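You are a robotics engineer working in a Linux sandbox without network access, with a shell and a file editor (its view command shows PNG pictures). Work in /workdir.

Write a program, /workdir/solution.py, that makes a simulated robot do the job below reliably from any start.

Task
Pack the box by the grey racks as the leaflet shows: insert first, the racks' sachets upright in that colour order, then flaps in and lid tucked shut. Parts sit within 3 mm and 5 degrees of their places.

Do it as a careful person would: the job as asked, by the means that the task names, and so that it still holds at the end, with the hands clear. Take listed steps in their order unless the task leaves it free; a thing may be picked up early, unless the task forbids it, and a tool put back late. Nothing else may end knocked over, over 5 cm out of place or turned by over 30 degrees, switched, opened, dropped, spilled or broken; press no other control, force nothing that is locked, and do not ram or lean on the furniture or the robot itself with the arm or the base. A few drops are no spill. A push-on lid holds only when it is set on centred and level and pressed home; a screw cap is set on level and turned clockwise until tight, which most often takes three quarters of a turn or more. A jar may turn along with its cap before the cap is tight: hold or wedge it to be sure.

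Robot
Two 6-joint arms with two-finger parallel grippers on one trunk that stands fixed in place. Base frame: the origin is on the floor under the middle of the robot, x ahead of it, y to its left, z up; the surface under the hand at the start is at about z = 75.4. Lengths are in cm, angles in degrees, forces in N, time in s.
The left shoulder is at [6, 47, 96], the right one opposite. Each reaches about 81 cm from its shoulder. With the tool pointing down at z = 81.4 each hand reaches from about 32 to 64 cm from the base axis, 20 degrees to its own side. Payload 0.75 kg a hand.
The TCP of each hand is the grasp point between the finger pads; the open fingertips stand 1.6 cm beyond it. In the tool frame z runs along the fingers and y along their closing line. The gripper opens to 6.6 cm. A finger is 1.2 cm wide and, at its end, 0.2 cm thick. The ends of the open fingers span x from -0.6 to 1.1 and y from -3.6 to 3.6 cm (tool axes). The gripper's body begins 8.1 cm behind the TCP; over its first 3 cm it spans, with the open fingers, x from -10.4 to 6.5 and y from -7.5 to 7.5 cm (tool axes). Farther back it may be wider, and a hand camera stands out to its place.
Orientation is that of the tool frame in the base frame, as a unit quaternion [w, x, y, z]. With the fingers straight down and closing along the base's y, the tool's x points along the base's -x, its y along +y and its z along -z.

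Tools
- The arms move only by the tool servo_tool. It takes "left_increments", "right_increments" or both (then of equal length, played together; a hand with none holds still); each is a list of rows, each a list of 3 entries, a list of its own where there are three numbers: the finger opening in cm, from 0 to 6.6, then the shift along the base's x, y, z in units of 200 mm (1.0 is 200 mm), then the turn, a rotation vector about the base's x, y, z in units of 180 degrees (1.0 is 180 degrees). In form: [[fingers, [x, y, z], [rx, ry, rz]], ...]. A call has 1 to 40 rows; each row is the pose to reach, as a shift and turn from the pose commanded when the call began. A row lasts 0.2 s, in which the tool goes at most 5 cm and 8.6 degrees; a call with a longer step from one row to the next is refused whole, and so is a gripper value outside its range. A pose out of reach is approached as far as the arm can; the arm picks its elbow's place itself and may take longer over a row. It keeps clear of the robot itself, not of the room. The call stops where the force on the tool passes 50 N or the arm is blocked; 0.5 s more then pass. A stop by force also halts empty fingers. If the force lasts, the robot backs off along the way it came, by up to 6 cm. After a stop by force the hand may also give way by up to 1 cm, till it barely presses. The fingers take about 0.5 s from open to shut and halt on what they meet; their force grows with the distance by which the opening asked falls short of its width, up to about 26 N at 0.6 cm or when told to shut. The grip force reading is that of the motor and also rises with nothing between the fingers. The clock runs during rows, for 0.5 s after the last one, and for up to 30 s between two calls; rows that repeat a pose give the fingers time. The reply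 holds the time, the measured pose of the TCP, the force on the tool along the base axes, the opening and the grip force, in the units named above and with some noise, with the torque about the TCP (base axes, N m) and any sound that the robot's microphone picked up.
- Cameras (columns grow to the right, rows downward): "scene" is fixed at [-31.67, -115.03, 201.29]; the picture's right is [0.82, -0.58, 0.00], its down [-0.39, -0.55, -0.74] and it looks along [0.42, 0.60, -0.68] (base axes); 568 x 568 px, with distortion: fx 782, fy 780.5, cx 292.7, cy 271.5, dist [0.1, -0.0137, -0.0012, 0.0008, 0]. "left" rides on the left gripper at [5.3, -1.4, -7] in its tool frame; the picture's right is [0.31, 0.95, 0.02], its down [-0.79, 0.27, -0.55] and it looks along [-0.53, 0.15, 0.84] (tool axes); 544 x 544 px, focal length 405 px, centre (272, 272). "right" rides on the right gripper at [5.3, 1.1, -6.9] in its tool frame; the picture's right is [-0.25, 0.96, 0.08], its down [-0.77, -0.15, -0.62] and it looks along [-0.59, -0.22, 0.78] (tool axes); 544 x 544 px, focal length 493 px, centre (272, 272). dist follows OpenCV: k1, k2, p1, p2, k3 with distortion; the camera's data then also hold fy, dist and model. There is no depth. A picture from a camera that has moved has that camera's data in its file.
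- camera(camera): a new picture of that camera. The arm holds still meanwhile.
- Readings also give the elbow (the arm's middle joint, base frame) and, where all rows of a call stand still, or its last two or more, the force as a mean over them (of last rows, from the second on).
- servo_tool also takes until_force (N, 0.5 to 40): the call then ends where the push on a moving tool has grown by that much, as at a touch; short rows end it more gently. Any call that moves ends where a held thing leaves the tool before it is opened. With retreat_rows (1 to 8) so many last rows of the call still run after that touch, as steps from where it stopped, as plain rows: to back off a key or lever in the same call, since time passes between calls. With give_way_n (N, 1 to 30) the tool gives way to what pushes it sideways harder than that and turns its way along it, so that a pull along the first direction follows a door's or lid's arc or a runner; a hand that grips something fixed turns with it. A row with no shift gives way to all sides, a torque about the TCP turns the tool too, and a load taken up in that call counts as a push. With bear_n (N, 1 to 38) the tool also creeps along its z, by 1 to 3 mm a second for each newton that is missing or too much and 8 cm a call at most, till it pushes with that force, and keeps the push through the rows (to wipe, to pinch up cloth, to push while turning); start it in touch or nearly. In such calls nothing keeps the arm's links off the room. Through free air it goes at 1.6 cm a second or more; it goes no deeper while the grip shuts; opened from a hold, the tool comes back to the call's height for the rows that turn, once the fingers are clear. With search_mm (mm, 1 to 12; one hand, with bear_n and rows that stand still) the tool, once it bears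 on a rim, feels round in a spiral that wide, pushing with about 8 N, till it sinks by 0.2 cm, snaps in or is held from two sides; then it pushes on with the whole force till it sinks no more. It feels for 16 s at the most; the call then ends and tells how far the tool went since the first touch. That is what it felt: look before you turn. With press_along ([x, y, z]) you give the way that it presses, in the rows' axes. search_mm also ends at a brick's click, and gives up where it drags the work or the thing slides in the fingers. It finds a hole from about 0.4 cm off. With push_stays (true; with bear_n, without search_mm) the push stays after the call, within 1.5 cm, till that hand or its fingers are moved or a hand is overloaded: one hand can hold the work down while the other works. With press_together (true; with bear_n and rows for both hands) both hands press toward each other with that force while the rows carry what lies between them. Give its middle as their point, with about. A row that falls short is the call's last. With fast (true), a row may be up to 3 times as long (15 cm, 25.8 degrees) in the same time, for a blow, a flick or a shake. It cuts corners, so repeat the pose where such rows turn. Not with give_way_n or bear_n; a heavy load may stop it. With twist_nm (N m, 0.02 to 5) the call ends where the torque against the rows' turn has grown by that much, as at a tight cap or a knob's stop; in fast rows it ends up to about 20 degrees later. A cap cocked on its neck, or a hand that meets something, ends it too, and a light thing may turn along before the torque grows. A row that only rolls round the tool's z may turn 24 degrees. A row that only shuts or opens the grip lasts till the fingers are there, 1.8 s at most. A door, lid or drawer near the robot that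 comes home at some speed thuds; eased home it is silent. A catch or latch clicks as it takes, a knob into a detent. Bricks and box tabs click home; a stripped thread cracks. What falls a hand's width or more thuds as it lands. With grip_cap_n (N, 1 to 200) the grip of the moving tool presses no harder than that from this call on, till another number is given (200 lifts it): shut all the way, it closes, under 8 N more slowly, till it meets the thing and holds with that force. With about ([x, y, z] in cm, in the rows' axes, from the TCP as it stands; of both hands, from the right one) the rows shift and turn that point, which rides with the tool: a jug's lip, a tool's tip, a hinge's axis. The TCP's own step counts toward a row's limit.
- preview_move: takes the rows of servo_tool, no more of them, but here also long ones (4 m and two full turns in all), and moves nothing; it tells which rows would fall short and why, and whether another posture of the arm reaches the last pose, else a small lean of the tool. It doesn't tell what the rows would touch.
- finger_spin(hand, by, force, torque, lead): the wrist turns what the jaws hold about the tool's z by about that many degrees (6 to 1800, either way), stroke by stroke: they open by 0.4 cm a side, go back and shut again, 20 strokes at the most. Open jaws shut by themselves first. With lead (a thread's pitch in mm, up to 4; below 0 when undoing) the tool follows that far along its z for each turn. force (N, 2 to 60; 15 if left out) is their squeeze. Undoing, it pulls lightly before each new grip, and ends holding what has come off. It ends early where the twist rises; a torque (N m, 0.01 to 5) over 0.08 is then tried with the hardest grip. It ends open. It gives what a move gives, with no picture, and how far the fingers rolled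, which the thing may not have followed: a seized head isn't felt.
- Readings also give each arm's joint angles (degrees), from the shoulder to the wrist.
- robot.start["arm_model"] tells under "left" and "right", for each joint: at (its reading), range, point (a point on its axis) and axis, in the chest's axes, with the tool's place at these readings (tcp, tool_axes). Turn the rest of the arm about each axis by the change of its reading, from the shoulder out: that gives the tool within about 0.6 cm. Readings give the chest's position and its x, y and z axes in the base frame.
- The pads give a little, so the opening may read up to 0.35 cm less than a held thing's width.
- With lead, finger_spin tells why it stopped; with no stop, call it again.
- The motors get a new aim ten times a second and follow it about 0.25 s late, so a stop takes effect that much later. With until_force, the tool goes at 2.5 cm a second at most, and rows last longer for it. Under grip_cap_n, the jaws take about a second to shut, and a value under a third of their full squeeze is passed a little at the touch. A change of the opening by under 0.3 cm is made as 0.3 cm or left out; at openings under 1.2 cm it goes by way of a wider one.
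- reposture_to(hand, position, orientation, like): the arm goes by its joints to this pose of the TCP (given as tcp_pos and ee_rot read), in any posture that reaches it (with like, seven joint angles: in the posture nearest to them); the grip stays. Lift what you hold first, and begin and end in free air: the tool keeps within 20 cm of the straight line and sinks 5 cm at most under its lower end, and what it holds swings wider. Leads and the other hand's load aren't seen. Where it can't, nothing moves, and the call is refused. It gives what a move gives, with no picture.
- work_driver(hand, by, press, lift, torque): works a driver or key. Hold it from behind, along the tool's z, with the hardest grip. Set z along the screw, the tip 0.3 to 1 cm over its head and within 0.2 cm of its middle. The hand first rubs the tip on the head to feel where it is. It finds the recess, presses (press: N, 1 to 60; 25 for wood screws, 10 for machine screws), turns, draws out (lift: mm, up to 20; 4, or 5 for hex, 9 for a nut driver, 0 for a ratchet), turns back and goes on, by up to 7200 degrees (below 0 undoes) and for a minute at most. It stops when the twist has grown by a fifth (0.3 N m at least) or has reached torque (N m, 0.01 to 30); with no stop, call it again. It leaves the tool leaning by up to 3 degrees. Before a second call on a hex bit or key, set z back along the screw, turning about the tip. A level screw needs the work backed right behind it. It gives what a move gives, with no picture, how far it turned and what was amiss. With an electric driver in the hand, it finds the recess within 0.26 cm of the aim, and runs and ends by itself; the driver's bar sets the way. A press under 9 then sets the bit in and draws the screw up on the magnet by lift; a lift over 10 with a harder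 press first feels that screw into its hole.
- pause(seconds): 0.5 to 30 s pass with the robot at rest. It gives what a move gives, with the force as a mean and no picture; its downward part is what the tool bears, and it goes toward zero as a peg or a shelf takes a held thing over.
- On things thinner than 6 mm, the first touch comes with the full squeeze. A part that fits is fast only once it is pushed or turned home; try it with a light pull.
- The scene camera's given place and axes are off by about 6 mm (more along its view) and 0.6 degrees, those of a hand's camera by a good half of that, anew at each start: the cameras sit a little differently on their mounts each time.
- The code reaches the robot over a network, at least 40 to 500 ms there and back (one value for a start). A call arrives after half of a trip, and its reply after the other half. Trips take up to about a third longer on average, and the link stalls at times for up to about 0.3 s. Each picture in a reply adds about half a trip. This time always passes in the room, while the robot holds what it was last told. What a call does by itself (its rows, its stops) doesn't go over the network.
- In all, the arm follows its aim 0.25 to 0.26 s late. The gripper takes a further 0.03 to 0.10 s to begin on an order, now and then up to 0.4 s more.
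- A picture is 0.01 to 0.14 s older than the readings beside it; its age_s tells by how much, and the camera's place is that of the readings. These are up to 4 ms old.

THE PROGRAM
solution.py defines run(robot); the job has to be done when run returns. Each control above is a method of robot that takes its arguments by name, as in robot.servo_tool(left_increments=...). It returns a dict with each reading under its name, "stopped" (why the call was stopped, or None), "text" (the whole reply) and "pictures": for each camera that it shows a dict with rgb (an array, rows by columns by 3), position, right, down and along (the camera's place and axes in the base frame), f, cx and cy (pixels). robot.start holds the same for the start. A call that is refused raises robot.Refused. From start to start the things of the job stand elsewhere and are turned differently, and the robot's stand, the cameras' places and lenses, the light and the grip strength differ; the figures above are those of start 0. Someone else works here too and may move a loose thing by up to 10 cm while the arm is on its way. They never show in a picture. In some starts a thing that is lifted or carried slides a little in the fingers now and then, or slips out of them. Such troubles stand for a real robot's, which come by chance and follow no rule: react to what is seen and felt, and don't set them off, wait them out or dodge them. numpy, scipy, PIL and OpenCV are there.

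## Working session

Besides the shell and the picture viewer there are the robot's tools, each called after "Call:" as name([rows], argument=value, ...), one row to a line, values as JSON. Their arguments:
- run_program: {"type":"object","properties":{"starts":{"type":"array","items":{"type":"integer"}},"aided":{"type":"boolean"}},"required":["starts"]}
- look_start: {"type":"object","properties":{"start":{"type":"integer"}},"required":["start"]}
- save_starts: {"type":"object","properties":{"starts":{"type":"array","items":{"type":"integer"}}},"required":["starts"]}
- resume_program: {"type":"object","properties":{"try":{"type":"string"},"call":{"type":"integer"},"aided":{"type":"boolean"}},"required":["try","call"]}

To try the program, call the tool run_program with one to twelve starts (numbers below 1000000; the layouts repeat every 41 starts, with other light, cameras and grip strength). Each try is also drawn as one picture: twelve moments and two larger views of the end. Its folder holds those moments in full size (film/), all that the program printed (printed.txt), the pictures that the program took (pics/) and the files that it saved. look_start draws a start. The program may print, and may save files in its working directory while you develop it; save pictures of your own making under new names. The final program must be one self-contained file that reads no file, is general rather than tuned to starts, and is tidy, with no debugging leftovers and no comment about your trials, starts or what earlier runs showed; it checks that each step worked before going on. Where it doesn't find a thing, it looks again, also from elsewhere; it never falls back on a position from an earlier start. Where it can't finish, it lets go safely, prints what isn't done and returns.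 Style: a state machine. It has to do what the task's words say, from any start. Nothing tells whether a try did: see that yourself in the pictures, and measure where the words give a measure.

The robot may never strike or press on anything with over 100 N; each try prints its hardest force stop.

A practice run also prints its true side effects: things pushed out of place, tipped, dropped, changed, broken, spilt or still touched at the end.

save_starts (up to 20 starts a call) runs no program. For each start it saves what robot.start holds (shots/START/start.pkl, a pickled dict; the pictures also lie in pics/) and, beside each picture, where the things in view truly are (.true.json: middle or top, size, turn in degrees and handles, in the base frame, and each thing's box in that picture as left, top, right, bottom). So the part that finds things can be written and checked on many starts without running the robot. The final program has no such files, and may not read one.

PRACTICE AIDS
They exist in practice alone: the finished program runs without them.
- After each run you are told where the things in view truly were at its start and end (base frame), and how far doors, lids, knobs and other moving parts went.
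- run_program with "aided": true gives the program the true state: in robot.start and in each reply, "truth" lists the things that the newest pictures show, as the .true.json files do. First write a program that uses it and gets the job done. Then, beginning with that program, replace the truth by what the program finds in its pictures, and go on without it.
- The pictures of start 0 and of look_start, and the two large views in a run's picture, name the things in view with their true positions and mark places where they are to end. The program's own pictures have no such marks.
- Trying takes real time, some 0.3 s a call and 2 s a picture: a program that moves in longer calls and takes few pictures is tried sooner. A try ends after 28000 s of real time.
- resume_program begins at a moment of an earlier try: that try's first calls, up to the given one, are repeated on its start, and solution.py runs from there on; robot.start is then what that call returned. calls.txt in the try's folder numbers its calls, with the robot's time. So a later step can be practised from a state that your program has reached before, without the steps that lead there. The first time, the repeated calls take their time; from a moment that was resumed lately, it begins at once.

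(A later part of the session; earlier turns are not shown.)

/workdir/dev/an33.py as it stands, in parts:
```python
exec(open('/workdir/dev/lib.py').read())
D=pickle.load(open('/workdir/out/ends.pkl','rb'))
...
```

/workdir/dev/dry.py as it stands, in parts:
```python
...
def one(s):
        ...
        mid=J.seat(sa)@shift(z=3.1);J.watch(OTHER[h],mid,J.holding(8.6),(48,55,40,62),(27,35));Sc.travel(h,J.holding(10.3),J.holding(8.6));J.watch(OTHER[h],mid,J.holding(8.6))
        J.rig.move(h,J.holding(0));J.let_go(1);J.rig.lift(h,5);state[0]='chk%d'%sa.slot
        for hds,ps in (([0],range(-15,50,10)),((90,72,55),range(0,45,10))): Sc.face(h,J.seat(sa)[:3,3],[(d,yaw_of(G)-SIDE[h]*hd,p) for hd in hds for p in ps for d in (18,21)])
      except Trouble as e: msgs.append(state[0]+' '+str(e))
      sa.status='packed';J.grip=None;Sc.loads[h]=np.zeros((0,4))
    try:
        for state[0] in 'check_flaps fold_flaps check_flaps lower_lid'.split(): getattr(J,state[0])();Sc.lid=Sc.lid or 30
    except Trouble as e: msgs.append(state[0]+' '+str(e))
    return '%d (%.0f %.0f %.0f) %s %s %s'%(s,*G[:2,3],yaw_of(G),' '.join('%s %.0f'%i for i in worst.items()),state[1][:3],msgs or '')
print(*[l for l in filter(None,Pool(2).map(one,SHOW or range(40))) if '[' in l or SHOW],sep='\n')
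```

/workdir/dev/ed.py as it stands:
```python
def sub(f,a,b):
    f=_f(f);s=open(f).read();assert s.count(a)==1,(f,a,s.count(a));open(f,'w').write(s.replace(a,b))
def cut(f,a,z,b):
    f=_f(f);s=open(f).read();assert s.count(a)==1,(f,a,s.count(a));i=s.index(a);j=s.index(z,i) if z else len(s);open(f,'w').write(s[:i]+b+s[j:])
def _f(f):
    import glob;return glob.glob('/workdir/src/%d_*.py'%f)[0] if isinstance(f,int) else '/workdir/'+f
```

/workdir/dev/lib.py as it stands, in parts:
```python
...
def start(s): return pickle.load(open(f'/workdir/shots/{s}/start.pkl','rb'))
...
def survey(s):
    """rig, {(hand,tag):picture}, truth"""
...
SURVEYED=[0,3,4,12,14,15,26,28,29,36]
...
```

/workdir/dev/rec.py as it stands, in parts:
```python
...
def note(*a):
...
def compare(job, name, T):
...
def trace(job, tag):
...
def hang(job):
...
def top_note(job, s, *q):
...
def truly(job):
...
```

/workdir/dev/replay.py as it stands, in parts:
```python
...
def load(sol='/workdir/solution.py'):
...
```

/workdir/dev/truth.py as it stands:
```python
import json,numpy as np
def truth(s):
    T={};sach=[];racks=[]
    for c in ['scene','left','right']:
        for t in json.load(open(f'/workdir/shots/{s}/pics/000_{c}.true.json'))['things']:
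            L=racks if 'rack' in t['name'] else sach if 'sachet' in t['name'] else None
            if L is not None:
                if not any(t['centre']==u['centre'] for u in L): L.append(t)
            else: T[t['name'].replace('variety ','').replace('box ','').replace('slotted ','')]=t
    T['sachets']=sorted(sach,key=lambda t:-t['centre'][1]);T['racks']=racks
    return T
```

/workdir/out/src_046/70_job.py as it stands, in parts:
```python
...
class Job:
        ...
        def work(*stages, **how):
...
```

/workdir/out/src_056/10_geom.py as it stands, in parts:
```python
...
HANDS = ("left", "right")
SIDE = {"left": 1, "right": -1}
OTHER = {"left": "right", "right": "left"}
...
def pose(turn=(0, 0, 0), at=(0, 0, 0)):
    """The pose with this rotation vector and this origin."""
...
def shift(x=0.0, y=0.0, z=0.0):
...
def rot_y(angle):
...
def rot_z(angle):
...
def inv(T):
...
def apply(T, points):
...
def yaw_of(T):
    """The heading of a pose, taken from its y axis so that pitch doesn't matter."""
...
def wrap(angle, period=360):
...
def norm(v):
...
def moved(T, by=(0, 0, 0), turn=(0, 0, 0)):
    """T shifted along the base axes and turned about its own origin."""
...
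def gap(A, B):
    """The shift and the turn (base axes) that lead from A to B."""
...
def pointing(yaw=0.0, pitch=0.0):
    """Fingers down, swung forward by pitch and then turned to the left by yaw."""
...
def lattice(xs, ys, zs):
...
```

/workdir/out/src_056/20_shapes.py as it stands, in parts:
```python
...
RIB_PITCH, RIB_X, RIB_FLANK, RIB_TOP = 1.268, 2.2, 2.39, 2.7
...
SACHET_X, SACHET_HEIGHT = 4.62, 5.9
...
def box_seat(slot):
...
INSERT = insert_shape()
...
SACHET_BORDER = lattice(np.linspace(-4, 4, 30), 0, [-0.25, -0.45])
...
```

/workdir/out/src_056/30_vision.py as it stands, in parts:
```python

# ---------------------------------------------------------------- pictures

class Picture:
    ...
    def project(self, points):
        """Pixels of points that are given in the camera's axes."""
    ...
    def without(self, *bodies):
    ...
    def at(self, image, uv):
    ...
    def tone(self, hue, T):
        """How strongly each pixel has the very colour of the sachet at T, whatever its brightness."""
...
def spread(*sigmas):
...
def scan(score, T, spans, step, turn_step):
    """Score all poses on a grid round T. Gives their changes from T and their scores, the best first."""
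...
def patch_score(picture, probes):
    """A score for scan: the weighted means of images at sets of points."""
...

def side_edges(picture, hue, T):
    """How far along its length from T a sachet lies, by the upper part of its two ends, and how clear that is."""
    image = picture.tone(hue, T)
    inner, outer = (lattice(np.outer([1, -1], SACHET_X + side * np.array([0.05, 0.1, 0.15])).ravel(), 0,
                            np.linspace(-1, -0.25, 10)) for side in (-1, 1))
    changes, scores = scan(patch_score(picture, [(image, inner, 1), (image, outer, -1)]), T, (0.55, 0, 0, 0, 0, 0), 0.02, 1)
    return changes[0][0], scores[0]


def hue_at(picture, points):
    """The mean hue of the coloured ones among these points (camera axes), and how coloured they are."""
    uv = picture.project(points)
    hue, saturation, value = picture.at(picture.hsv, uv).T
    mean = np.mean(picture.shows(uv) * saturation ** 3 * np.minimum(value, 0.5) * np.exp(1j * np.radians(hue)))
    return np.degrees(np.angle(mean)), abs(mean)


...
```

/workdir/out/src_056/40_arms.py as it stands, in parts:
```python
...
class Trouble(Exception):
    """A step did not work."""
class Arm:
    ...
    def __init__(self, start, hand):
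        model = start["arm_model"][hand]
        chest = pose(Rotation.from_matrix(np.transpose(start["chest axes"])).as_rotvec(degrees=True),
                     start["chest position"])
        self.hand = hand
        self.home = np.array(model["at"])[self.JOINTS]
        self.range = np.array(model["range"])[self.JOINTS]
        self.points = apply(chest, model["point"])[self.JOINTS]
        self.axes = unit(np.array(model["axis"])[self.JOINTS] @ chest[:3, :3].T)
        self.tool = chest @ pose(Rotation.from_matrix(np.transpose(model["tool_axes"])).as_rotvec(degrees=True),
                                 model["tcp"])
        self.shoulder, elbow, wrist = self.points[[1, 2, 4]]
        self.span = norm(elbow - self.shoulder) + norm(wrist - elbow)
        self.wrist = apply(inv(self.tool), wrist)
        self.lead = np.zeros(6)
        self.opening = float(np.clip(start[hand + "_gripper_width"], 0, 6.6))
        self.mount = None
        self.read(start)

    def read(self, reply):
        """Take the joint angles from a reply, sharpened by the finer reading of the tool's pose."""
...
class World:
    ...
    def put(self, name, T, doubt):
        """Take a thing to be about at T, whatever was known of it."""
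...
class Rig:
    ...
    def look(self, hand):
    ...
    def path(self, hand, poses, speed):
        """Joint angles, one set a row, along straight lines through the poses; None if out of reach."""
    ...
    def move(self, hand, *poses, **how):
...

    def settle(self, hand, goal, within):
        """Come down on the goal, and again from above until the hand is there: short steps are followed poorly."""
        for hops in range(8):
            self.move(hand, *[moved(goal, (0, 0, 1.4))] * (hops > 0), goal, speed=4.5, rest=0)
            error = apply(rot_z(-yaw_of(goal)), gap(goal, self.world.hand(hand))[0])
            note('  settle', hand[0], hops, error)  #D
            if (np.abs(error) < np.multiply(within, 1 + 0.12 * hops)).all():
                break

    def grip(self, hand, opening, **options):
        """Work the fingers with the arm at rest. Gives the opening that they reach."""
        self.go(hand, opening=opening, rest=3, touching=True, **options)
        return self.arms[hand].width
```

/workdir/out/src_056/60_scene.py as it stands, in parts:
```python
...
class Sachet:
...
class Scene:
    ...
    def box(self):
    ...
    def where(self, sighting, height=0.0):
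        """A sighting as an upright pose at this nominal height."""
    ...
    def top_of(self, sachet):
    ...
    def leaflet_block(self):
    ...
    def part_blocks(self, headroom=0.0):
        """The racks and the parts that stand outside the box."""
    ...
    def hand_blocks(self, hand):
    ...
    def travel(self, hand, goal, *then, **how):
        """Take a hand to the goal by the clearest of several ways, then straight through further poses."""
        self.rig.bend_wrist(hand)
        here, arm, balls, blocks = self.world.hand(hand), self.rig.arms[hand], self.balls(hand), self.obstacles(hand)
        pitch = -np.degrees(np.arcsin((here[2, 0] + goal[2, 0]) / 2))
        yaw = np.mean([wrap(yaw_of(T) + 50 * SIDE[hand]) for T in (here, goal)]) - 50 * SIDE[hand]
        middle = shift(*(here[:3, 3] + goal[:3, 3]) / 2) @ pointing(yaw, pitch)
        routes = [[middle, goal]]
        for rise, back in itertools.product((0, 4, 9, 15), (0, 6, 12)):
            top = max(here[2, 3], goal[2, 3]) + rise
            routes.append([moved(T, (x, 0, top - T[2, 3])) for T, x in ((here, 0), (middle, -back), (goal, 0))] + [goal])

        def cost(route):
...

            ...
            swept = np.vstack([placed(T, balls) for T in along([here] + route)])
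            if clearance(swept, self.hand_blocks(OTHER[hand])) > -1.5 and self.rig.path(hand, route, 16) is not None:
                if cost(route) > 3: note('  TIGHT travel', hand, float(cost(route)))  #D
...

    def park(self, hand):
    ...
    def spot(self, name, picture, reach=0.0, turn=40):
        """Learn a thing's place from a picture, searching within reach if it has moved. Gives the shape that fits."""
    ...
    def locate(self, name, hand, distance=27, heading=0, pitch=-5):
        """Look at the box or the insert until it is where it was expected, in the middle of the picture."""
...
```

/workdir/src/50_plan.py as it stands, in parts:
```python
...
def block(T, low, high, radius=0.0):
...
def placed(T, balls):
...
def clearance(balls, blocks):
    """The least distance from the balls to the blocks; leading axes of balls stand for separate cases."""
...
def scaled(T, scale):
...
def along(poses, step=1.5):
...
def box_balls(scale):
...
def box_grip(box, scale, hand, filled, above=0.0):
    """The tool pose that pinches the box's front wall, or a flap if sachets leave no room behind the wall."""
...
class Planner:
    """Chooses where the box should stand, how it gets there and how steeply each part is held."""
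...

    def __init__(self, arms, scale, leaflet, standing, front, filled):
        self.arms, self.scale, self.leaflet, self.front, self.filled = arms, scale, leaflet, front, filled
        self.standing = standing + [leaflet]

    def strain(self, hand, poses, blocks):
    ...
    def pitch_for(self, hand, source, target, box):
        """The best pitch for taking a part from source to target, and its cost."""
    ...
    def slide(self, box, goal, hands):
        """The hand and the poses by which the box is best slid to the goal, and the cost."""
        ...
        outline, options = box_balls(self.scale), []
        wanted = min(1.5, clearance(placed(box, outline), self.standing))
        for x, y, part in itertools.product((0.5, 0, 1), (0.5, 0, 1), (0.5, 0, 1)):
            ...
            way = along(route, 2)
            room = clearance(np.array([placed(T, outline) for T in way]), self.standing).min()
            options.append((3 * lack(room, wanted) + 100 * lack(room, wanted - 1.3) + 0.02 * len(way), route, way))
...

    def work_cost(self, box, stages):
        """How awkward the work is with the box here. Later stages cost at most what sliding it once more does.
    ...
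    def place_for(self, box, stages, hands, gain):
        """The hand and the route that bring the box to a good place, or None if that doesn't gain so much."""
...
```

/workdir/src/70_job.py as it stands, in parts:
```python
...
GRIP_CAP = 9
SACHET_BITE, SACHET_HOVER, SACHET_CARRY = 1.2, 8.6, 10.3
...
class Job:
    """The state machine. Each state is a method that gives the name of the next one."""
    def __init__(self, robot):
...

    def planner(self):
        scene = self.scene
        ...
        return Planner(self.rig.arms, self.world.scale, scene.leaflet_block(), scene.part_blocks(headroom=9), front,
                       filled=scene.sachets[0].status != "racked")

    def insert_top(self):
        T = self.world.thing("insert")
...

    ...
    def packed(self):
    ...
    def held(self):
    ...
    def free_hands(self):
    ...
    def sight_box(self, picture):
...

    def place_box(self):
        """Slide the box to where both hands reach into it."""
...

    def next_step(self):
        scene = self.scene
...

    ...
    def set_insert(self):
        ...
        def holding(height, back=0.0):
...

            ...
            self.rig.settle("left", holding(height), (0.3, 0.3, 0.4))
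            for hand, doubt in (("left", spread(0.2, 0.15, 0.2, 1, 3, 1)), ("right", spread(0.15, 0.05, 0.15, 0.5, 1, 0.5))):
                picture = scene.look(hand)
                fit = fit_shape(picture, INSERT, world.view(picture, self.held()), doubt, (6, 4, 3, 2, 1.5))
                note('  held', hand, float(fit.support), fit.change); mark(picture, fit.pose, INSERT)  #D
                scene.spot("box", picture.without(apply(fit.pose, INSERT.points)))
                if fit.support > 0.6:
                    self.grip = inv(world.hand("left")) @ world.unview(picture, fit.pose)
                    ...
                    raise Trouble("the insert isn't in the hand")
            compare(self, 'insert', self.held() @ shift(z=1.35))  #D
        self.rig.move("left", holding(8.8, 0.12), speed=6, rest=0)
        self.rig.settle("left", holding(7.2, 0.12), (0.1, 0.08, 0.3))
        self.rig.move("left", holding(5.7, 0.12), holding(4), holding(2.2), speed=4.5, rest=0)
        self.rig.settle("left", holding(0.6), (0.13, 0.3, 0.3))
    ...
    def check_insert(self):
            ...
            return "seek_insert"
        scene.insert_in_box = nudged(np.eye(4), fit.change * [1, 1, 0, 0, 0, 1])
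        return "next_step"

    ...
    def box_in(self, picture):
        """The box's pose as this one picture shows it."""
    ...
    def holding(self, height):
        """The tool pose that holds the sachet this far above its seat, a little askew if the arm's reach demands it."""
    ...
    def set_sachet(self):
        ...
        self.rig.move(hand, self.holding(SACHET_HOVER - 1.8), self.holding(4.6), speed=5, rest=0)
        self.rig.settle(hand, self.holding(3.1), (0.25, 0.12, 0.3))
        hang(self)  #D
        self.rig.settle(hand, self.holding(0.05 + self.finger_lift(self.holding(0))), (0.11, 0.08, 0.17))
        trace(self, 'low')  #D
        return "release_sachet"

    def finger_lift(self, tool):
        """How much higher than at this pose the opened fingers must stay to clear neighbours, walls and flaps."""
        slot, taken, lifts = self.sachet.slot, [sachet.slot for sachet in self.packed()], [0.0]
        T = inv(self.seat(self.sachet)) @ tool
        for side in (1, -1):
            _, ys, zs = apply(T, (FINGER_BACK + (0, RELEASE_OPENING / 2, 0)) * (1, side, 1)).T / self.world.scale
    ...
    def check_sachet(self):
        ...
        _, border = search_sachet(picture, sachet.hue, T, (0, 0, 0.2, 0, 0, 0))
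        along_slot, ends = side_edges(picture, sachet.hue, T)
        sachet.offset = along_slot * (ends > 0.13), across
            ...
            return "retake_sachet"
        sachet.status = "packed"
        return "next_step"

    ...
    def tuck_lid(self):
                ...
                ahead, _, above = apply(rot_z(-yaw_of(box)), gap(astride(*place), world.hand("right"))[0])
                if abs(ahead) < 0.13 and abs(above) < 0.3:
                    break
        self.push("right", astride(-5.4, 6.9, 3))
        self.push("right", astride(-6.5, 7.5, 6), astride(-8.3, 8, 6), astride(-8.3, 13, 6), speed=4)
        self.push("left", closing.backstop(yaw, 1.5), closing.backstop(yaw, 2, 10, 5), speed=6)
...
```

```bash
cd /workdir && cat > /tmp/e.py <<'E'
exec(open('/workdir/dev/ed.py').read())
sub(70,'''filled=scene.sachets[0].status != "racked")''','''filled=bool(self.packed()))''')
cut(70,'    def place_box(self):','    def next_step','''    def stages(self):
        """The moves that are still to be made: that of the insert, and those of the sachets."""
        scene = self.scene
        insert = [("left", self.insert_top(), shift(z=RIB_TOP))] * ("insert" in scene.known)
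        sachets = [(sachet.hand, scene.top_of(sachet), scaled(box_seat(sachet.slot), self.world.scale))
                   for sachet in scene.sachets if sachet.status != "packed"]
        return [moves for moves in (insert, sachets) if moves]

    def place_box(self):
        """Slide the box to where both hands reach it for the next stage of the work."""
        scene, planner = self.scene, self.planner()
        gain = 1 if "insert" in scene.known else planner.SLIDE_COST
        plan = planner.place_for(scene.box, self.stages(), self.free_hands(), gain)
        if not plan:
            return "next_step"
        hand, route = plan
        note('  plan', hand, route[-1][:2, 3], float(yaw_of(route[-1])))  #D

        def grip(box, above=0.0):
            return box_grip(box, self.world.scale, hand, planner.filled, above)

        before = scene.box
        scene.park(OTHER[hand])
        if norm(gap(before, scene.locate("box", hand))[0]) > 1:
            raise Trouble("the box has moved")
        scene.travel(hand, grip(scene.box, 6), opening=6.6)
        self.sight_box(scene.look(hand))
        self.rig.move(hand, grip(scene.box, 4), opening=3)
        self.rig.settle(hand, grip(scene.box), (0.5, 0.35, 0.3))
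        self.rig.grip(hand, 0, grip_cap_n=GRIP_CAP)
        self.rig.move(hand, *[moved(grip(T), (0, 0, 0.3)) for T in [scene.box] + route], speed=6)
        self.rig.move(hand, grip(route[-1]), speed=4)
        self.rig.grip(hand, 3)
        self.rig.move(hand, grip(route[-1], 6))
        self.world.put("box", route[-1], 1)
        if norm(gap(route[-1], scene.locate("box", hand))[0]) > 2:
            raise Trouble("the box didn't come along")
        scene.park(hand)
        return "next_step"

''')
sub(70,'''fit.change * [1, 1, 0, 0, 0, 1])
        return "next_step"''','''fit.change * [1, 1, 0, 0, 0, 1])
        return "place_box"''')
sub(70,'''        sachet.status = "packed"
        return "next_step"''','''        sachet.status = "packed"
        return "place_box" if sachet is scene.sachets[-1] else "next_step"''')
E
python3 /tmp/e.py
cat > dev/fake.py <<'E'
exec(open('/workdir/dev/lib.py').read())
from multiprocessing import Pool
import time
def fakejob(s,worst=True):
    T=truth(s);S=T['sachets']
    if len(S)<10: return None
    st=start(s);b=T['box'];k=b['size'][0]/14;z=b['centre'][2]-3.3*k;rng=np.random.default_rng(s)
    B=pose((0,0,b['yaw']+90),b['centre'][:2]+[z]);I=pose((0,0,wrap(T['insert']['yaw']+90+20,180)-20),T['insert']['centre'][:2]+[z])
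    class F: start=st;Refused=RuntimeError
    J=Job(F());W=J.world;Sc=J.scene;W.x[:2]=z,k;W.put('box',B,.1);W.put('insert',I,.1);Sc.known|={'box','insert'};R=[]
    for h,g,slots in zip(HANDS,(S[:5],S[5:]),((9,8,6,4,2),(0,1,3,5,7)) if worst else ((0,2,4,6,8),(1,3,5,7,9))):
        c=np.array([t['centre'] for t in g]);d=np.median(-np.diff(c,axis=0),0);Rk=pose((0,0,np.degrees(np.arctan2(-d[0],d[1]))),[*c.mean(0)[:2],z]);R.append(Rk)
        Sc.sachets+=[Sachet(h,0,Rk@shift(p[0],p[1],6.7*k),0,slot=int(n)) for p,n in zip(apply(inv(Rk),c),rng.permutation(slots))]
    Sc.sachets.sort(key=lambda s:s.slot)
    lf=T.get('leaflet') or (survey(s)[2]['leaflet'] if s in SURVEYED else None)
    Lf,kl=(pose((0,0,lf['yaw']+90),lf['centre'][:2]+[z])@shift(-lf['size'][1]/2),lf['size'][0]/42.4) if lf else (shift(*(R[1][:3,3]+[9,-11,0])),1)
    leaf=block(Lf@rot_y(15),[0,-21.2*kl,0],[4,21.2*kl,30.6*kl]);Sc.leaflet=True;Sc.leaflet_block=lambda:leaf
    Sc.racks=dict(zip(HANDS,R));Sc.where=lambda T,h=0:T
    for h,a in J.rig.arms.items():
        raw=st['pictures'][h];a.mount=inv(a.reading)@pose(Rotation.from_matrix(np.column_stack([raw['right'],raw['down'],raw['along']])).as_rotvec(degrees=True),raw['position']);a.joints=J.rig.path(h,[shift(27,SIDE[h]*21,106)@pointing(0,-8)],16)[-1]
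    return J
E
cat > dev/plantest.py <<'E'
exec(open('/workdir/dev/fake.py').read())
def one(s):
    J=fakejob(s)
    if not J: return
    Sc=J.scene;out='%d (%.0f %.0f %.0f)'%(s,*Sc.box[:2,3],yaw_of(Sc.box));odd=False
    for stage in range(3):
        P=J.planner();B=Sc.box;r=P.place_for(B,J.stages(),HANDS,6 if stage else 1)
        if r: J.world.put('box',r[1][-1],.1);G=Sc.box;sl=P.slide(B,G,HANDS)[2];out+=' %s>(%.0f %.0f %.0f) room%.1f way%.1f sl%.0f'%(r[0][0],*G[:2,3],yaw_of(G),clearance(placed(G,box_balls(P.scale)),P.standing),min(clearance(placed(T,box_balls(P.scale)),P.standing) for T in along([B]+r[1])),sl);odd|=stage>0 or sl>1
        G=Sc.box;st=J.stages()
        c=max(P.pitch_for(h,a,G@t,G)[1] for h,a,t in st[0]) if st else P.work_cost(G,[]);out+=' %s%.1f'%('ISC'[stage],c);odd|=c>2.5
        Sc.known.discard('insert')
        if stage==1:
            for sa in Sc.sachets: sa.status='packed'
    return out*bool(odd)
print(*filter(None,Pool(2).map(one,list(map(int,sys.argv[1:])) or range(40))),sep='\n')
E
time python3 dev/plantest.py; ls shots | sort -n | tr '\n' ' '
```

```text
4 (51 3 24) l>(46 0 -0) room1.6 way1.6 sl0 I0.1 S2.8 C1.3
12 (50 10 -7) l>(42 10 25) room0.7 way0.7 sl0 I0.1 S3.8 l>(42 12 -0) room3.5 way1.7 sl0 C0.0
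13 (54 7 -28) l>(44 7 20) room1.1 way-1.2 sl0 I0.1 S2.8 C0.0
14 (38 -1 95) r>(34 -2 -10) room4.3 way0.9 sl1 I0.1 S0.1 C0.0
15 (49 -7 -22) r>(43 -9 -30) room1.5 way1.5 sl0 I0.7 S2.1 r>(44 -8 15) room2.1 way1.3 sl0 C0.0
18 (47 1 74) l>(44 0 -0) room4.3 way1.8 sl2 I0.1 S1.9 C0.0
36 (52 -1 10) r>(45 0 -0) room2.6 way2.6 sl0 I0.1 S2.8 C0.2
0 1 2 3 4 5 6 7 8 9 10 11 12 13 14 15 16 17 18 19 20 21 22 23 24 25 26 27 28 29 30 31 32 33 34 35 36 37 38 39 
real	0m53.798s
user	1m43.333s
sys	0m0.931s
```

```bash
cd /workdir && for r in runs/05[1-6]*; do awk -v r=$r '/==/{s=$4} /TIGHT/{print r,s,$5,$6}' $r/notes.txt; done | sort -k4 -n | tail -30; grep -n "settle\|TRACE\|TOP\|==" runs/056_start86/notes.txt | awk '/set_sachet/{c++} {print}' | grep -B9 -A12 "settle . 7" | cut -c1-200 | head -50
```

```text
runs/056_start86 aim_sachet right 3.13
runs/056_start121 take_insert left 3.36
runs/053_start97 set_insert left 7.80
runs/056_start138 place_box left 8.32
runs/056_start138 set_insert left 23.82
runs/056_start138 take_insert left 59.47
runs/053_start94 set_sachet left 62.77
runs/053_start85 set_sachet left 86.94
runs/053_start89 set_sachet left 127.89
runs/053_start100 set_sachet left 167.34
runs/053_start86 set_sachet left 175.89
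runs/053_start82 set_sachet left 249.29
runs/053_start97 set_sachet left 735.08
107:[131 213s]   settle r 0 [0.01 0.14 0.38]
108:[132 215s]   settle r 1 [ 0.1   0.03 -0.07]
110:[133 216s]   settle r 0 [-0.02 -0.22  0.08]
111:[134 218s]   settle r 1 [ 0.12  0.03 -0.29]
112:[135 219s]   settle r 2 [-0.11 -0.27 -0.24]
113:[136 221s]   settle r 3 [0.17 0.01 0.33]
114:[137 223s]   settle r 4 [-0.05 -0.26 -0.22]
115:[138 224s]   settle r 5 [0.35 0.32 0.85]
116:[139 226s]   settle r 6 [ 0.04 -0.36 -0.43]
117:[140 227s]   settle r 7 [-0.27  0.32  0.31]
118:[140 227s]   TRACE low ctl [-0.23  0.11  1.01] roll -1 true [-0.38  0.19  4.71   nan] prev [0.14 7.15] [47.5, 3.5, 77.8] -81.00 0
119:[140 227s] == release_sachet 1 right
120:[143 232s]   TRACE test ctl [-0.26  0.23  2.53] roll -1 true [] prev [-0.73   nan] [47.5, 3.5, 77.8] -81.00 0
121:[144 233s] == check_sachet 1 right
125:[148 239s]   TOP 1 [-0.   -1.67] q [0.26 0.21 0.12] true [nan nan nan nan] ins [0.04 0.02]
126:[148 239s] == retake_sachet 1 right
127:[151 246s]   settle r 0 [-0.11 -0.25 -0.13]
128:[152 247s]   settle r 1 [-0.04 -0.33  0.29]
129:[153 249s]   settle r 2 [-0.04  0.05 -0.35]
130:[154 250s]   settle r 0 [ 0.15 -0.01  0.17]
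131:[155 252s]   settle r 1 [-0.04  0.09  0.02]
134:[157 255s] == recover 1 right
--
260:[284 462s]   settle r 1 [-0.    0.13  0.35]
261:[285 464s]   settle r 2 [-0.04 -0.04 -0.08]
263:[286 465s]   settle r 0 [ 0.05 -0.04  0.64]
264:[287 467s]   settle r 1 [0.34 0.03 0.61]
265:[288 468s]   settle r 2 [0.22 0.07 0.51]
266:[289 470s]   settle r 3 [0.31 0.06 0.52]
267:[290 472s]   settle r 4 [-0.03  0.03  0.49]
268:[291 473s]   settle r 5 [0.03 0.09 0.39]
269:[292 475s]   settle r 6 [0.13 0.2  0.43]
270:[293 477s]   settle r 7 [0.09 0.23 0.43]
271:[293 477s]   TRACE low ctl [ 0.08 -0.02  0.5 ] roll 27 true [0.02 0.11 4.61  nan] prev [0 0] [46.1, 4.2, 77.8] -78.00 1
272:[293 477s] == release_sachet 3 right
273:[296 481s]   TRACE test ctl [-0.73 -0.34  0.62] roll 26 true [-0.29 -0.49  4.81   nan] prev [0 0] [45.7, 4.2, 78.0] -76.00 2
274:[298 484s] == aim_sachet 3 right
275:[304 500s] == done 3 right
```

```bash
cd /workdir && cat dev/an29.py | cut -c1-260; cat dev/an31.py | cut -c1-260
```

```text
import re,glob,pickle,sys,numpy as np
np.set_printoptions(precision=2,suppress=True,linewidth=200)
R=[]
for d in sorted(glob.glob('/workdir/runs/'+sys.argv[1])):
    try: L=pickle.load(open(d+'/log.pkl','rb'))
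    except: continue
    st=''
    for l in open(d+'/notes.txt'):
        if '==' in l: st=l
        m=re.match(r'\[(\d+) .*settle (.) (\d) \[(.*)\]',l)
        if m and 'set_sachet' in st:
            h={'l':'left','r':'right'}[m[2]];q=L[int(m[1])][2][h+'_joint angles'];R.append([int(m[3]),q[3],q[5]]+[float(x) for x in m[4].split()])
R=np.array(R)
for lo,hi in ((0,45),(45,55),(55,65),(65,80),(80,180)):
    for nm,s in (('first',R[:,0]==0),('hop',R[:,0]>0)):
        A=R[s&(R[:,1]>=lo)&(R[:,1]<hi)]
        if len(A): print('elbow',lo,hi,nm,len(A),'mean',A[:,3:].mean(0),'std',A[:,3:].std(0))
import re,glob,sys,numpy as np
np.set_printoptions(precision=2,suppress=True,linewidth=200)
R=[];num=lambda s:[float(x) for x in s.split()]
for d in sorted(sum((glob.glob('/workdir/runs/'+a) for a in sys.argv[1:]),[])):
    low=None
    try: f=open(d+'/notes.txt')
    except: continue
    for l in f:
        m=re.search(r'pitch (\d+) width',l)
        if m: p=int(m[1])
        m=re.search(r'== release_sachet (\d)',l)
        if m: sl=int(m[1])
        m=re.search(r'TRACE low ctl \[(.*?)\].*true \[(.*?)\]',l)
        if m: low=num(m[1])+num(m[2])
        m=re.search(r'TRACE test ctl \[(.*?)\].*true \[(.*?)\]',l)
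        if m and low and len(low)==7 and m[2]: R.append([p,sl]+low+num(m[1])+num(m[2]));low=None
R=np.array(R);print(len(R));drop=R[:,7]-R[:,14];dx=R[:,12]-R[:,5]
print('ctl x',R[:,2].mean(),R[:,2].std(),'true-ctl',(R[:,5]-R[:,2]).mean(),(R[:,5]-R[:,2]).std())
for lo,hi in ((-1,.05),(.05,.25),(.25,.55),(.55,2)):
    s=(drop>=lo)&(drop<hi);print('drop',lo,hi,s.sum(),'dx',dx[s].mean().round(2),dx[s].std().round(2),np.sort(dx[s])[[0,1,-2,-1]],'final',np.sort(R[s,12])[[0,1,-2,-1]])
print(np.c_[R[:,[0,1,2,5,9,12]],drop][np.abs(R[:,12])>.22])
```

```bash
cd /workdir && cat > dev/an37.py <<'E'
import re,glob,pickle,sys,numpy as np
np.set_printoptions(precision=2,suppress=True,linewidth=200)
R=[]
for d in sorted(glob.glob('/workdir/runs/'+sys.argv[1])):
    try: L=pickle.load(open(d+'/log.pkl','rb'))
    except: continue
    st=''
    for l in open(d+'/notes.txt'):
        if '==' in l: st=l
        m=re.match(r'\[(\d+) .*settle (.) (\d) \[(.*)\]',l)
        if m and ('set_sachet' in st or 'take_s' in st):
            h={'l':'left','r':'right'}[m[2]];q=L[int(m[1])][2][h+'_joint angles'];e=[float(x) for x in m[4].split()]
            if int(m[3])>0: R.append([int(m[3]),q[3]]+e+p)
            p=e
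R=np.array(R)
for lo,hi in ((0,48),(48,58),(58,180)):
    for nm,s in (('1',R[:,0]==1),('2+',R[:,0]>1)):
        A=R[s&(R[:,1]>=lo)&(R[:,1]<hi)]
        f=[np.polyfit(A[:,5+i],A[:,2+i],1) for i in range(3)]
        print(lo,hi,nm,len(A),'std',A[:,2:5].std(0),'slope',np.array(f)[:,0],'icpt',np.array(f)[:,1],'res',np.array([(A[:,2+i]-np.polyval(f[i],A[:,5+i])).std() for i in range(3)]))
E
python3 dev/an37.py '05[1-6]*'; python3 dev/an31.py '05[3-6]*'
```

```text
0 48 1 15 std [0.12 0.08 0.24] slope [-0.29 -0.02 -0.  ] icpt [-0.01 -0.01 -0.09] res [0.12 0.08 0.24]
0 48 2+ 22 std [0.16 0.21 0.42] slope [-0.56 -0.74 -0.63] icpt [ 0.01 -0.05  0.02] res [0.14 0.15 0.32]
48 58 1 20 std [0.07 0.15 0.16] slope [-0.12 -0.21 -0.01] icpt [0.02 0.01 0.02] res [0.07 0.15 0.16]
48 58 2+ 27 std [0.18 0.12 0.25] slope [-0.4  -0.21 -0.46] icpt [ 0.   -0.05 -0.05] res [0.17 0.11 0.22]
58 180 1 45 std [0.13 0.1  0.16] slope [-0.28 -0.27  0.23] icpt [ 0.03 -0.01  0.04] res [0.13 0.09 0.15]
58 180 2+ 40 std [0.13 0.12 0.19] slope [-0.23 -0.06  0.5 ] icpt [0.04 0.   0.  ] res [0.12 0.12 0.16]
72
ctl x -0.010555555555555556 0.08010217240931333 true-ctl -0.0020833333333333346 0.05999855322329772
drop -1 0.05 12 dx -0.04 0.11 [-0.31 -0.24  0.06  0.1 ] final [-0.31 -0.29  0.07  0.1 ]
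drop 0.05 0.25 32 dx -0.01 0.05 [-0.12 -0.1   0.1   0.1 ] final [-0.38 -0.24  0.23  0.33]
drop 0.25 0.55 14 dx -0.02 0.09 [-0.22 -0.14  0.05  0.19] final [-0.28 -0.17  0.11  0.16]
drop 0.55 2 12 dx -0.07 0.14 [-0.31 -0.28  0.1   0.1 ] final [-0.4  -0.14  0.12  0.15]
[[20.    0.   -0.23 -0.28 -0.16 -0.28  0.4 ]
 [50.    1.   -0.29 -0.34 -0.11 -0.38  0.2 ]
 [45.    1.   -0.12 -0.14 -0.08 -0.24  0.2 ]
 [20.    6.    0.09  0.24  0.22  0.33  0.2 ]
 [30.    7.    0.01  0.18  0.07  0.23  0.1 ]
 [20.    9.   -0.04 -0.09 -0.14 -0.4   0.8 ]
 [35.    3.    0.04 -0.07 -0.41 -0.31 -0.6 ]
 [35.    3.   -0.03 -0.13  0.16  0.23 -2.  ]
 [35.    3.    0.08  0.02 -0.73 -0.29 -0.2 ]]
```

```bash
cd /workdir && cat > /tmp/e.py <<'E'
exec(open('/workdir/dev/ed.py').read())
cut(40,'    def settle(self','    def grip(self','''    def settle(self, hand, goal, within, hop=1.4):
        """Come down on the goal, and again from above until the hand is there: short steps are followed poorly.

        Part of each miss is chance, so only part of it is made up for. Gives the last miss."""
        aim = goal
        for hops in range(7):
            self.move(hand, *[moved(aim, (0, 0, hop))] * (hops > 0), aim, speed=4.5, rest=0)
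            by, _ = gap(goal, self.world.hand(hand))
            aim, miss = moved(goal, 0.35 * by.clip(-0.5, 0.5) * (1, 1, hops > 0)), apply(rot_z(-yaw_of(goal)), by)
            note('  settle', hand[0], hops, miss)  #D
            if (np.abs(miss) < np.multiply(within, 1 + 0.12 * hops)).all():
                break
        return miss

''')
cut(30,'def side_edges','def hue_at','''def side_edges(picture, hue, T):
    """How far along its length from T a sachet lies, by the upper part of its two ends; None if that isn't clear."""
    image, ends = picture.tone(hue, T), []
    full = np.percentile(picture.at(image, picture.project(apply(T, SACHET_BORDER))), 75)
    image = np.sqrt(np.clip(image / (full + 1e-3), 0, 1))
    for end in (1, -1):
        inner, outer = (lattice(end * (SACHET_X + side * np.array([0.05, 0.1, 0.15])), 0, np.linspace(-1, -0.1, 10))
                        for side in (-1, 1))
        changes, scores = scan(patch_score(picture, [(image, inner, 1), (image, outer, -1)]), T, (0.56, 0, 0, 0, 0, 0), 0.02, 1)
        if scores[0] > 0.15:
            ends.append(changes[0][0])
    return np.mean(ends) if len(ends) == 2 and np.ptp(ends) < 0.4 else None


''')
cut(70,'''        self.rig.settle(hand, self.holding(3.1), (0.25''','    def finger_lift','''        self.rig.settle(hand, self.holding(3.1), (0.25, 0.12, 0.3))
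        hang(self)  #D
        lift = 0.05 + self.finger_lift(self.holding(0))
        miss = self.rig.settle(hand, self.holding(lift), (0.09, 0.15, 0.22), hop=max(1.5 - lift, 0.9))
        trace(self, 'low')  #D
        if norm(miss) > 0.7:
            self.rig.lift(hand, SACHET_HOVER, speed=6)
            return "aim_sachet"
        return "release_sachet"

''')
cut(70,'''        along_slot, ends = side_edges''','''        sachet.status = "packed"''','''        shifts = [side_edges(picture, sachet.hue, T)]
        picture = scene.look(OTHER[self.hand])
        with suppress(Trouble):
            shifts.append(side_edges(picture, sachet.hue, self.box_in(picture) @ seat @ shift(y=across)))
        note('  ENDS', shifts)  #D
        shifts = [x for x in shifts if x is not None]
        sachet.offset = np.mean(shifts or 0), across
        top_note(self, sachet, edge, border)  #D
        beside = abs(across) > 0.6
        if edge + border < 0.15 or (beside and edge < 0.15):
            return "seek_sachet"
        if beside or (abs(sachet.offset[0]) > 0.24 and sachet.retaken < 2):
            return "retake_sachet"
''')
sub(70,'''            for hand, doubt in (("left", spread(0.2, 0.15, 0.2, 1, 3, 1)), ("right", spread(0.15, 0.05, 0.15, 0.5, 1, 0.5))):
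''','''            box_seen = False
            for hand, doubt in (("left", spread(0.2, 0.15, 0.2, 1, 3, 1)), ("right", spread(0.15, 0.05, 0.15, 0.5, 1, 0.5))):
''')
sub(70,'''                scene.spot("box", picture.without(apply(fit.pose, INSERT.points)))
''','''                box_seen |= bool(scene.spot("box", picture.without(apply(fit.pose, INSERT.points))))
''')
sub(70,'''            compare(self, 'insert', self.held() @ shift(z=1.35))  #D
''','''            compare(self, 'insert', self.held() @ shift(z=1.35))  #D
            if not box_seen:
                raise Trouble("the box isn't under the insert")
''')
sub(50,'''    def __init__(self, arms, scale, leaflet, standing, front, filled):
        self.arms, self.scale, self.leaflet, self.front, self.filled = arms, scale, leaflet, front, filled
        self.standing = standing + [leaflet]
''','''    def __init__(self, scene):
        self.arms, self.scale, self.leaflet = scene.rig.arms, scene.world.scale, scene.leaflet_block()
        self.solid, self.standing = (scene.part_blocks(headroom) + [self.leaflet] for headroom in (0, 9))
        self.front = min(scene.where(rack)[0, 3] for rack in scene.racks.values()) - 4
        self.filled = any(sachet.status == "packed" for sachet in scene.sachets)
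''')
sub(50,'clearance(placed(box, outline), self.standing))','clearance(placed(box, outline), self.solid))')
sub(50,'for T in way]), self.standing).min()','for T in way]), self.solid).min()')
cut(70,'    def planner(self):','    def insert_top','')
f='/workdir/src/70_job.py';s=open(f).read().replace('scene, planner = self.scene, self.planner()','scene, planner = self.scene, Planner(self.scene)').replace('self.planner()','Planner(scene)');open(f,'w').write(s)
sub(60,'''            if clearance(swept, self.hand_blocks(OTHER[hand])) > -1.5 and self.rig.path(hand, route, 16) is not None:''',
'''            clear = cost(route) < 50 and clearance(swept, self.hand_blocks(OTHER[hand])) > -1.5
            if clear and self.rig.path(hand, route, 16) is not None:''')
sub('dev/plantest.py','P=J.planner()','P=Planner(Sc)')
sub('dev/plantest.py','P.standing) for T in along','P.solid) for T in along')
E
python3 /tmp/e.py; for r in 054_start90 055_start82 056_start121 056_start135; do echo $r; awk '/== tuck_lid/{p=1} /== press_lid/{p=0} p' runs/$r/notes.txt | grep "TELL r\|UNDER\|TRUE lid\|==" | sed 's/ flaps.*//; s/  */ /g; s/UNDER \[[^]]*\]/UNDER/; s/ [0-9]*s\]//; s/TELL r //;s/\.00 / /g' | cut -c1-130 | grep -v "check_lid" | head -42; done
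```

```text
054_start90
[413 == tuck_lid
[420 [-7.45 1.32 8.68] lid 12.90 b 36.80 w 4.58 G 0.10 lean 6 [41.2, -0.4, 78.6] -93 0 
[421 UNDER [-0.21 0.19 0.1 0. 0. 0.75] far [-9.01 1.5 0.09] angle [-0.05 12.39 -0.01]
[422 [-6.38 1.45 8.32] lid 12.10 b 36.80 w 4.58 G 0 lean 6 [41.2, -0.4, 78.6] -93 0 
[423 [-4.64 1.7 8.28] lid 19.30 b 84.80 w 4.63 G 1.20 lean 12 [41.3, -0.4, 78.6] -93 0 
[425 [-4.25 1.58 8.24] lid 20.30 b 95.20 w 4.63 G 0.60 lean 12 [41.3, -0.4, 78.6] -93 0 thud
[426 [-4.39 1.6 7.86] lid 13 b 96.60 w 4.63 G 1.40 lean 8 [41.3, -0.4, 78.6] -93 0 
[427 [-4.41 1.63 7.6 ] lid 10.20 b 94.20 w 4.63 G 1 lean 7 [41.3, -0.4, 78.6] -93 0 
[428 [-4.38 1.62 7.57] lid 10.20 b 94.50 w 4.65 G 1.60 lean 7 [41.3, -0.4, 78.6] -93 0 
[429 [-4.36 1.62 7.53] lid 10.20 b 94.90 w 4.68 G 1.40 lean 7 [41.3, -0.4, 78.6] -93 0 
[430 [-4.39 1.64 7.53] lid 10.20 b 95.40 w 4.65 G 1.20 lean 7 [41.4, -0.4, 78.6] -93 0 
[431 [-4.54 1.35 6.89] lid 0.30 b 90.50 w 4.60 G 0.70 lean 3 [41.4, -0.4, 78.6] -93 0 thud
[432 [-6.99 1.14 11.73] lid -0 b 90 w 4.58 G 0 lean 6 [41.2, -0.4, 78.6] -92 0 
[438 TRUE lid -0 b 90.00
055_start82
[524 == tuck_lid
[531 [-7.95 -2.13 8.63] lid 14.20 b 36.60 w 4.64 G 0.10 lean 6 [48.0, 7.8, 78.7] -91 0 
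[532 UNDER [-0.43 0.37 -0.19 0. 0. -1.47] far [-8.86 -2.79 0.16] angle [ 0.42 14.97 0.05]
[534 [-6.93 -1.34 8.28] lid 13.20 b 36.60 w 4.64 G 0 lean 6 [48.0, 7.8, 78.7] -91 0 
[535 [-5.51 -1.53 7.57] lid 14.20 b 78.80 w 4.64 G 0.50 lean 12 [48.1, 7.9, 78.7] -91 0 
[537 [-4.9 -1.55 7.51] lid 15 b 98.10 w 4.64 G 1 lean 12 [48.2, 8.0, 78.7] -92 0 thud
[538 [-4.39 -1.56 8.43] lid 20.70 b 109.90 w 4.68 G 0.80 lean 12 [48.2, 8.1, 78.7] -93 0 
[539 [-4.72 -1.57 7.44] lid 14.70 b 103.30 w 4.64 G 0.70 lean 12 [48.2, 7.9, 78.7] -91 0 
[540 [-4.71 -1.54 7.64] lid 15.80 b 102.40 w 4.64 G 0.60 lean 12 [48.2, 7.9, 78.7] -91 0 
[541 [-4.96 -1.49 7.66] lid 13.50 b 96.40 w 4.68 G 1 lean 8 [48.2, 7.9, 78.7] -91 0 
[542 [-4.87 -1.44 7.39] lid 10.70 b 97.10 w 4.64 G 0.70 lean 8 [48.2, 7.9, 78.7] -91 0 
[543 [-4.93 -1.52 7.13] lid 7.70 b 95.40 w 4.64 G 0.70 lean 7 [48.3, 8.0, 78.7] -92 0 
[544 [-4.93 -1.51 7.04] lid 6.70 b 94.90 w 4.64 G 1 lean 7 [48.3, 8.0, 78.7] -92 0 
[545 [-5. -1.39 7.23] lid 6.20 b 94.50 w 4.68 G 1 lean 4 [48.2, 7.8, 78.7] -91 0 
[546 [-6.98 -1.87 12.37] lid 7.50 b 95 w 4.64 G 0.10 lean 6 [47.4, 7.5, 78.7] -95 0 
[552 TRUE lid 7.50 b 95.00
056_start121
[456 == tuck_lid
[463 [-7.16 -2.57 10.7 ] lid 21.40 b 39.10 w 4.56 G 0 lean 8 [37.1, 11.1, 77.4] -65 0 
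[464 UNDER [-1.02 1.14 -0.23 0. 0. -2.64] far [-9.25 -3.79 0.74] angle [-2.8 23.97 -0.59]
[466 [-6.99 -1.03 8.25] lid 11.20 b 39.10 w 4.56 G 0.20 lean 6 [37.1, 11.1, 77.4] -65 0 
[467 [-5.82 -0.99 7.88] lid 13.80 b 59.30 w 4.58 G 0.30 lean 12 [37.4, 11.4, 77.4] -66 0 
[469 [-4.32 -1.12 7.76] lid 16.50 b 108.40 w 4.60 G 0.80 lean 12 [37.2, 11.1, 77.4] -65 0 thud
[470 [-4.39 -0.96 7.82] lid 16.90 b 106.30 w 4.60 G 1.30 lean 12 [37.2, 11.0, 77.4] -64 0 
[471 [-4.4 -0.96 7.86] lid 17.10 b 105.80 w 4.58 G 1 lean 12 [37.2, 11.0, 77.4] -64 0 
[472 [-4.53 -0.94 7.91] lid 17.30 b 102 w 4.58 G 0.30 lean 12 [37.2, 11.0, 77.4] -64 0 
[473 [-4.52 -1.07 8.21] lid 18.50 b 99.70 w 4.64 G 3 lean 9 [37.1, 11.0, 77.4] -65 0 
[474 [-4.73 -1.09 7.24] lid 6.80 b 95 w 4.60 G 0.80 lean 7 [37.1, 11.0, 77.4] -65 0 
[475 [-4.73 -1.09 7.23] lid 6.30 b 94.70 w 4.58 G 0.70 lean 7 [37.1, 11.0, 77.4] -65 0 
[476 [-4.79 -1.09 7.57] lid 8.20 b 95.40 w 4.58 G 0.60 lean 7 [37.1, 11.0, 77.4] -65 0 
[477 [-4.8 -1.06 7.37] lid 6.90 b 95 w 4.56 G 0.90 lean 8 [37.1, 11.2, 77.4] -66 0 
[478 [-4.76 -1.18 6.95] lid 4.10 b 93.40 w 4.56 G 0.30 lean 7 [37.0, 11.1, 77.4] -66 0 
[479 [-4.86 -1.14 7.06] lid 2.80 b 92.60 w 4.60 G 1.70 lean 4 [36.8, 10.7, 77.4] -66 0 
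[480 [-7.81 -1.12 12.82] lid 2.50 b 92.30 w 4.56 G 0.10 lean 6 [36.8, 10.5, 77.4] -66 0 
[486 TRUE lid 2.50 b 92.30
056_start135
[418 == tuck_lid
[425 [-7.13 -3.11 8.99] lid 15.10 b 39.10 w 4.49 G 0.10 lean 6 [40.6, 11.5, 78.4] -71 0 
[426 UNDER [-0.55 0.43 -0.15 0. 0. -1.12] far [-8.44 -2.73 0.19] angle [ 0.71 15.45 0.1 ]
[428 [-6.1 -2.13 8.55] lid 14.20 b 39.10 w 4.49 G 0.10 lean 6 [40.6, 11.5, 78.4] -71 0 
[429 [-4.86 -2.23 7.8 ] lid 14.60 b 78.30 w 4.52 G 1 lean 12 [40.8, 11.7, 78.4] -72 0 
[431 [-3.96 -2.19 7.99] lid 17.10 b 106.10 w 4.52 G 0.90 lean 12 [40.7, 11.5, 78.4] -70 0 thud
[432 [-3.92 -2.21 8.05] lid 17 b 107.90 w 4.52 G 1 lean 8 [40.7, 11.5, 78.4] -70 0 
[433 [-3.95 -2.2 7.73] lid 12.60 b 108.60 w 4.52 G 1 lean 7 [40.7, 11.5, 78.4] -70 0 
[434 [-3.96 -2.23 7.54] lid 11.50 b 107.60 w 4.56 G 1.60 lean 7 [40.7, 11.6, 78.5] -70 1 
[435 [-3.94 -2.28 7.43] lid 10.90 b 107.30 w 4.56 G 1.40 lean 8 [40.7, 11.6, 78.5] -70 0 
[436 [-3.89 -2.3 7.23] lid 9 b 107.20 w 4.56 G 1.40 lean 8 [40.8, 11.7, 78.6] -70 2 
[437 [-3.85 -2.28 7.14] lid 8 b 107 w 4.56 G 1 lean 7 [40.9, 11.8, 78.7] -70 3 
[438 [-3.99 -2.24 7.93] lid 13.40 b 106.90 w 4.56 G 1.40 lean 5 [40.8, 11.7, 78.4] -70 0 
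[439 [-5.22 -2.16 11.17] lid 27.50 b 39.40 w 4.49 G 0 lean 4 [39.1, 9.9, 78.4] -71 0 thud
[443 == recover
[454 TRUE lid 27.70 b 39.40
[454 == tuck_lid
[462 [-7.11 -2.77 9.02] lid 15.60 b 39.40 w 4.49 G 0 lean 6 [38.6, 9.8, 78.4] -72 0 
[463 UNDER [-0.38 0.27 0.08 0. 0. -1.47] far [-8.37 -2.51 0.14] angle [ 0.38 14.54 0.05]
[465 [-6.01 -2.08 8.7 ] lid 15.50 b 39.40 w 4.49 G 0 lean 6 [38.6, 9.8, 78.4] -72 0 
[466 [-4.75 -2.1 8.09] lid 17 b 81.20 w 4.52 G 0.40 lean 11 [38.7, 9.9, 78.4] -72 0 
[468 [-4.05 -2.15 8.2 ] lid 18.80 b 102.20 w 4.52 G 0.90 lean 12 [38.7, 9.9, 78.4] -72 0 thud
[469 [-3.85 -2.15 8.35] lid 19.80 b 107.30 w 4.52 G 1 lean 12 [38.7, 9.9, 78.4] -72 0 
[470 [-3.91 -2.21 8.23] lid 18.90 b 105.20 w 4.52 G 0.50 lean 8 [38.7, 9.8, 78.4] -72 0 
[471 [-3.97 -2.25 7.51] lid 11.20 b 106.90 w 4.56 G 0.50 lean 7 [38.7, 9.9, 78.5] -72 1 
[472 [-3.93 -2.14 7.46] lid 10.70 b 106.80 w 4.56 G 1.30 lean 7 [38.7, 9.9, 78.5] -71 1 
[473 [-4.05 -2.2 7.97] lid 13.70 b 106.20 w 4.56 G 1.10 lean 5 [38.7, 9.9, 78.4] -71 0 
[474 [-5.5 -2.27 12.57] lid 27.80 b 41 w 4.49 G 0.10 lean 5 [37.3, 8.9, 78.4] -71 0 thud
[480 TRUE lid 27.80 b 41.00
[480 == tuck_lid
[487 [-7.21 -2.79 9.01] lid 15.60 b 41 w 4.56 G 0.10 lean 6 [36.9, 8.8, 78.4] -73 0 
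[488 UNDER [-0.34 0.29 0.06 0. 0. -1.17] far [-8.45 -2.51 0.15] angle [ 0.43 14.44 0.05]
[490 [-5.95 -2.18 8.77] lid 16.50 b 41 w 4.56 G 0 lean 6 [36.9, 8.8, 78.4] -73 0 
[491 [-4.64 -2.23 8.11] lid 17.30 b 85.20 w 4.59 G 1.20 lean 12 [37.0, 8.9, 78.4] -73 0 
[493 [-4.12 -2.24 8.04] lid 17.80 b 100.80 w 4.59 G 0.60 lean 12 [37.0, 8.9, 78.4] -73 0 thud
[494 [-3.97 -2.3 8.24] lid 19 b 104.50 w 4.59 G 1.20 lean 12 [37.0, 8.9, 78.4] -73 0 
[495 [-3.87 -2.34 8.18] lid 18.60 b 107.20 w 4.59 G 1 lean 8 [37.0, 8.9, 78.4] -73 0 
[496 [-3.95 -2.39 7.5 ] lid 11.40 b 107.10 w 4.62 G 1.30 lean 7 [37.0, 9.0, 78.5] -73 0 
[497 [-4.03 -2.28 7.44] lid 10.80 b 106.90 w 4.62 G 1.20 lean 7 [37.1, 9.0, 78.5] -72 1 
[498 [-3.98 -2.29 7.94] lid 13.50 b 106.60 w 4.62 G 1.60 lean 5 [37.0, 8.9, 78.4] -72 0 
[499 [-5.77 -2.34 12.7 ] lid 27.80 b 38.70 w 4.56 G 0.10 lean 6 [35.8, 8.2, 78.4] -72 0 thud
[505 TRUE lid 27.80 b 38.70
```

```bash
cd /workdir && cat > /tmp/e.py <<'E'
exec(open('/workdir/dev/ed.py').read())
sub(70,'''                if abs(ahead) < 0.13 and abs(above) < 0.3:
                    break
''','''                if abs(ahead) < 0.13 and abs(above) < 0.3:
                    break
            scene.look("right"); scene.look("left")  #D
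''')
E
python3 /tmp/e.py; cat > dev/x_onetuck.py <<'E'
def _cl(self): truly(self); sachets(self); return "done"
Job.check_lid = _cl
E
python3 dev/build.py dev/x_onetuck.py resume 056_start135 418; cat dev/show.py | cut -c1-200
```

```text
# show.py run cols size call... : hand pictures of the given calls, turned upright
import sys,pickle,glob,cv2,numpy as np
sys.path.insert(0,'/workdir/dev')
from mont import mont
d=sorted(glob.glob('/workdir/runs/'+sys.argv[1]+'*'))[0]
L=pickle.load(open(d+'/log.pkl','rb'));ims=[]
for c in sys.argv[4:]:
    c=int(c)
    while not L[c][2].get('pictures'): c+=1
    for n,p in L[c][2]['pictures'].items():
        im=np.ascontiguousarray(np.asarray(p['rgb'],np.uint8)[...,::-1])
        for j,m in enumerate(L[c][2].get('marks',[])):
            for u in m: cv2.circle(im,tuple(np.rint(u*8).astype(int).tolist()),7,[(0,255,0),(255,255,0),(255,0,255)][j%3],-1,cv2.LINE_AA,3)
        if n!='scene': im=np.ascontiguousarray(im[::-1,::-1])
        cv2.putText(im,f'{c} {n}',(5,25),0,0.8,(0,255,255),2);ims.append(im)
mont(ims,'/workdir/out/m.png',int(sys.argv[2]),int(sys.argv[3]))
```

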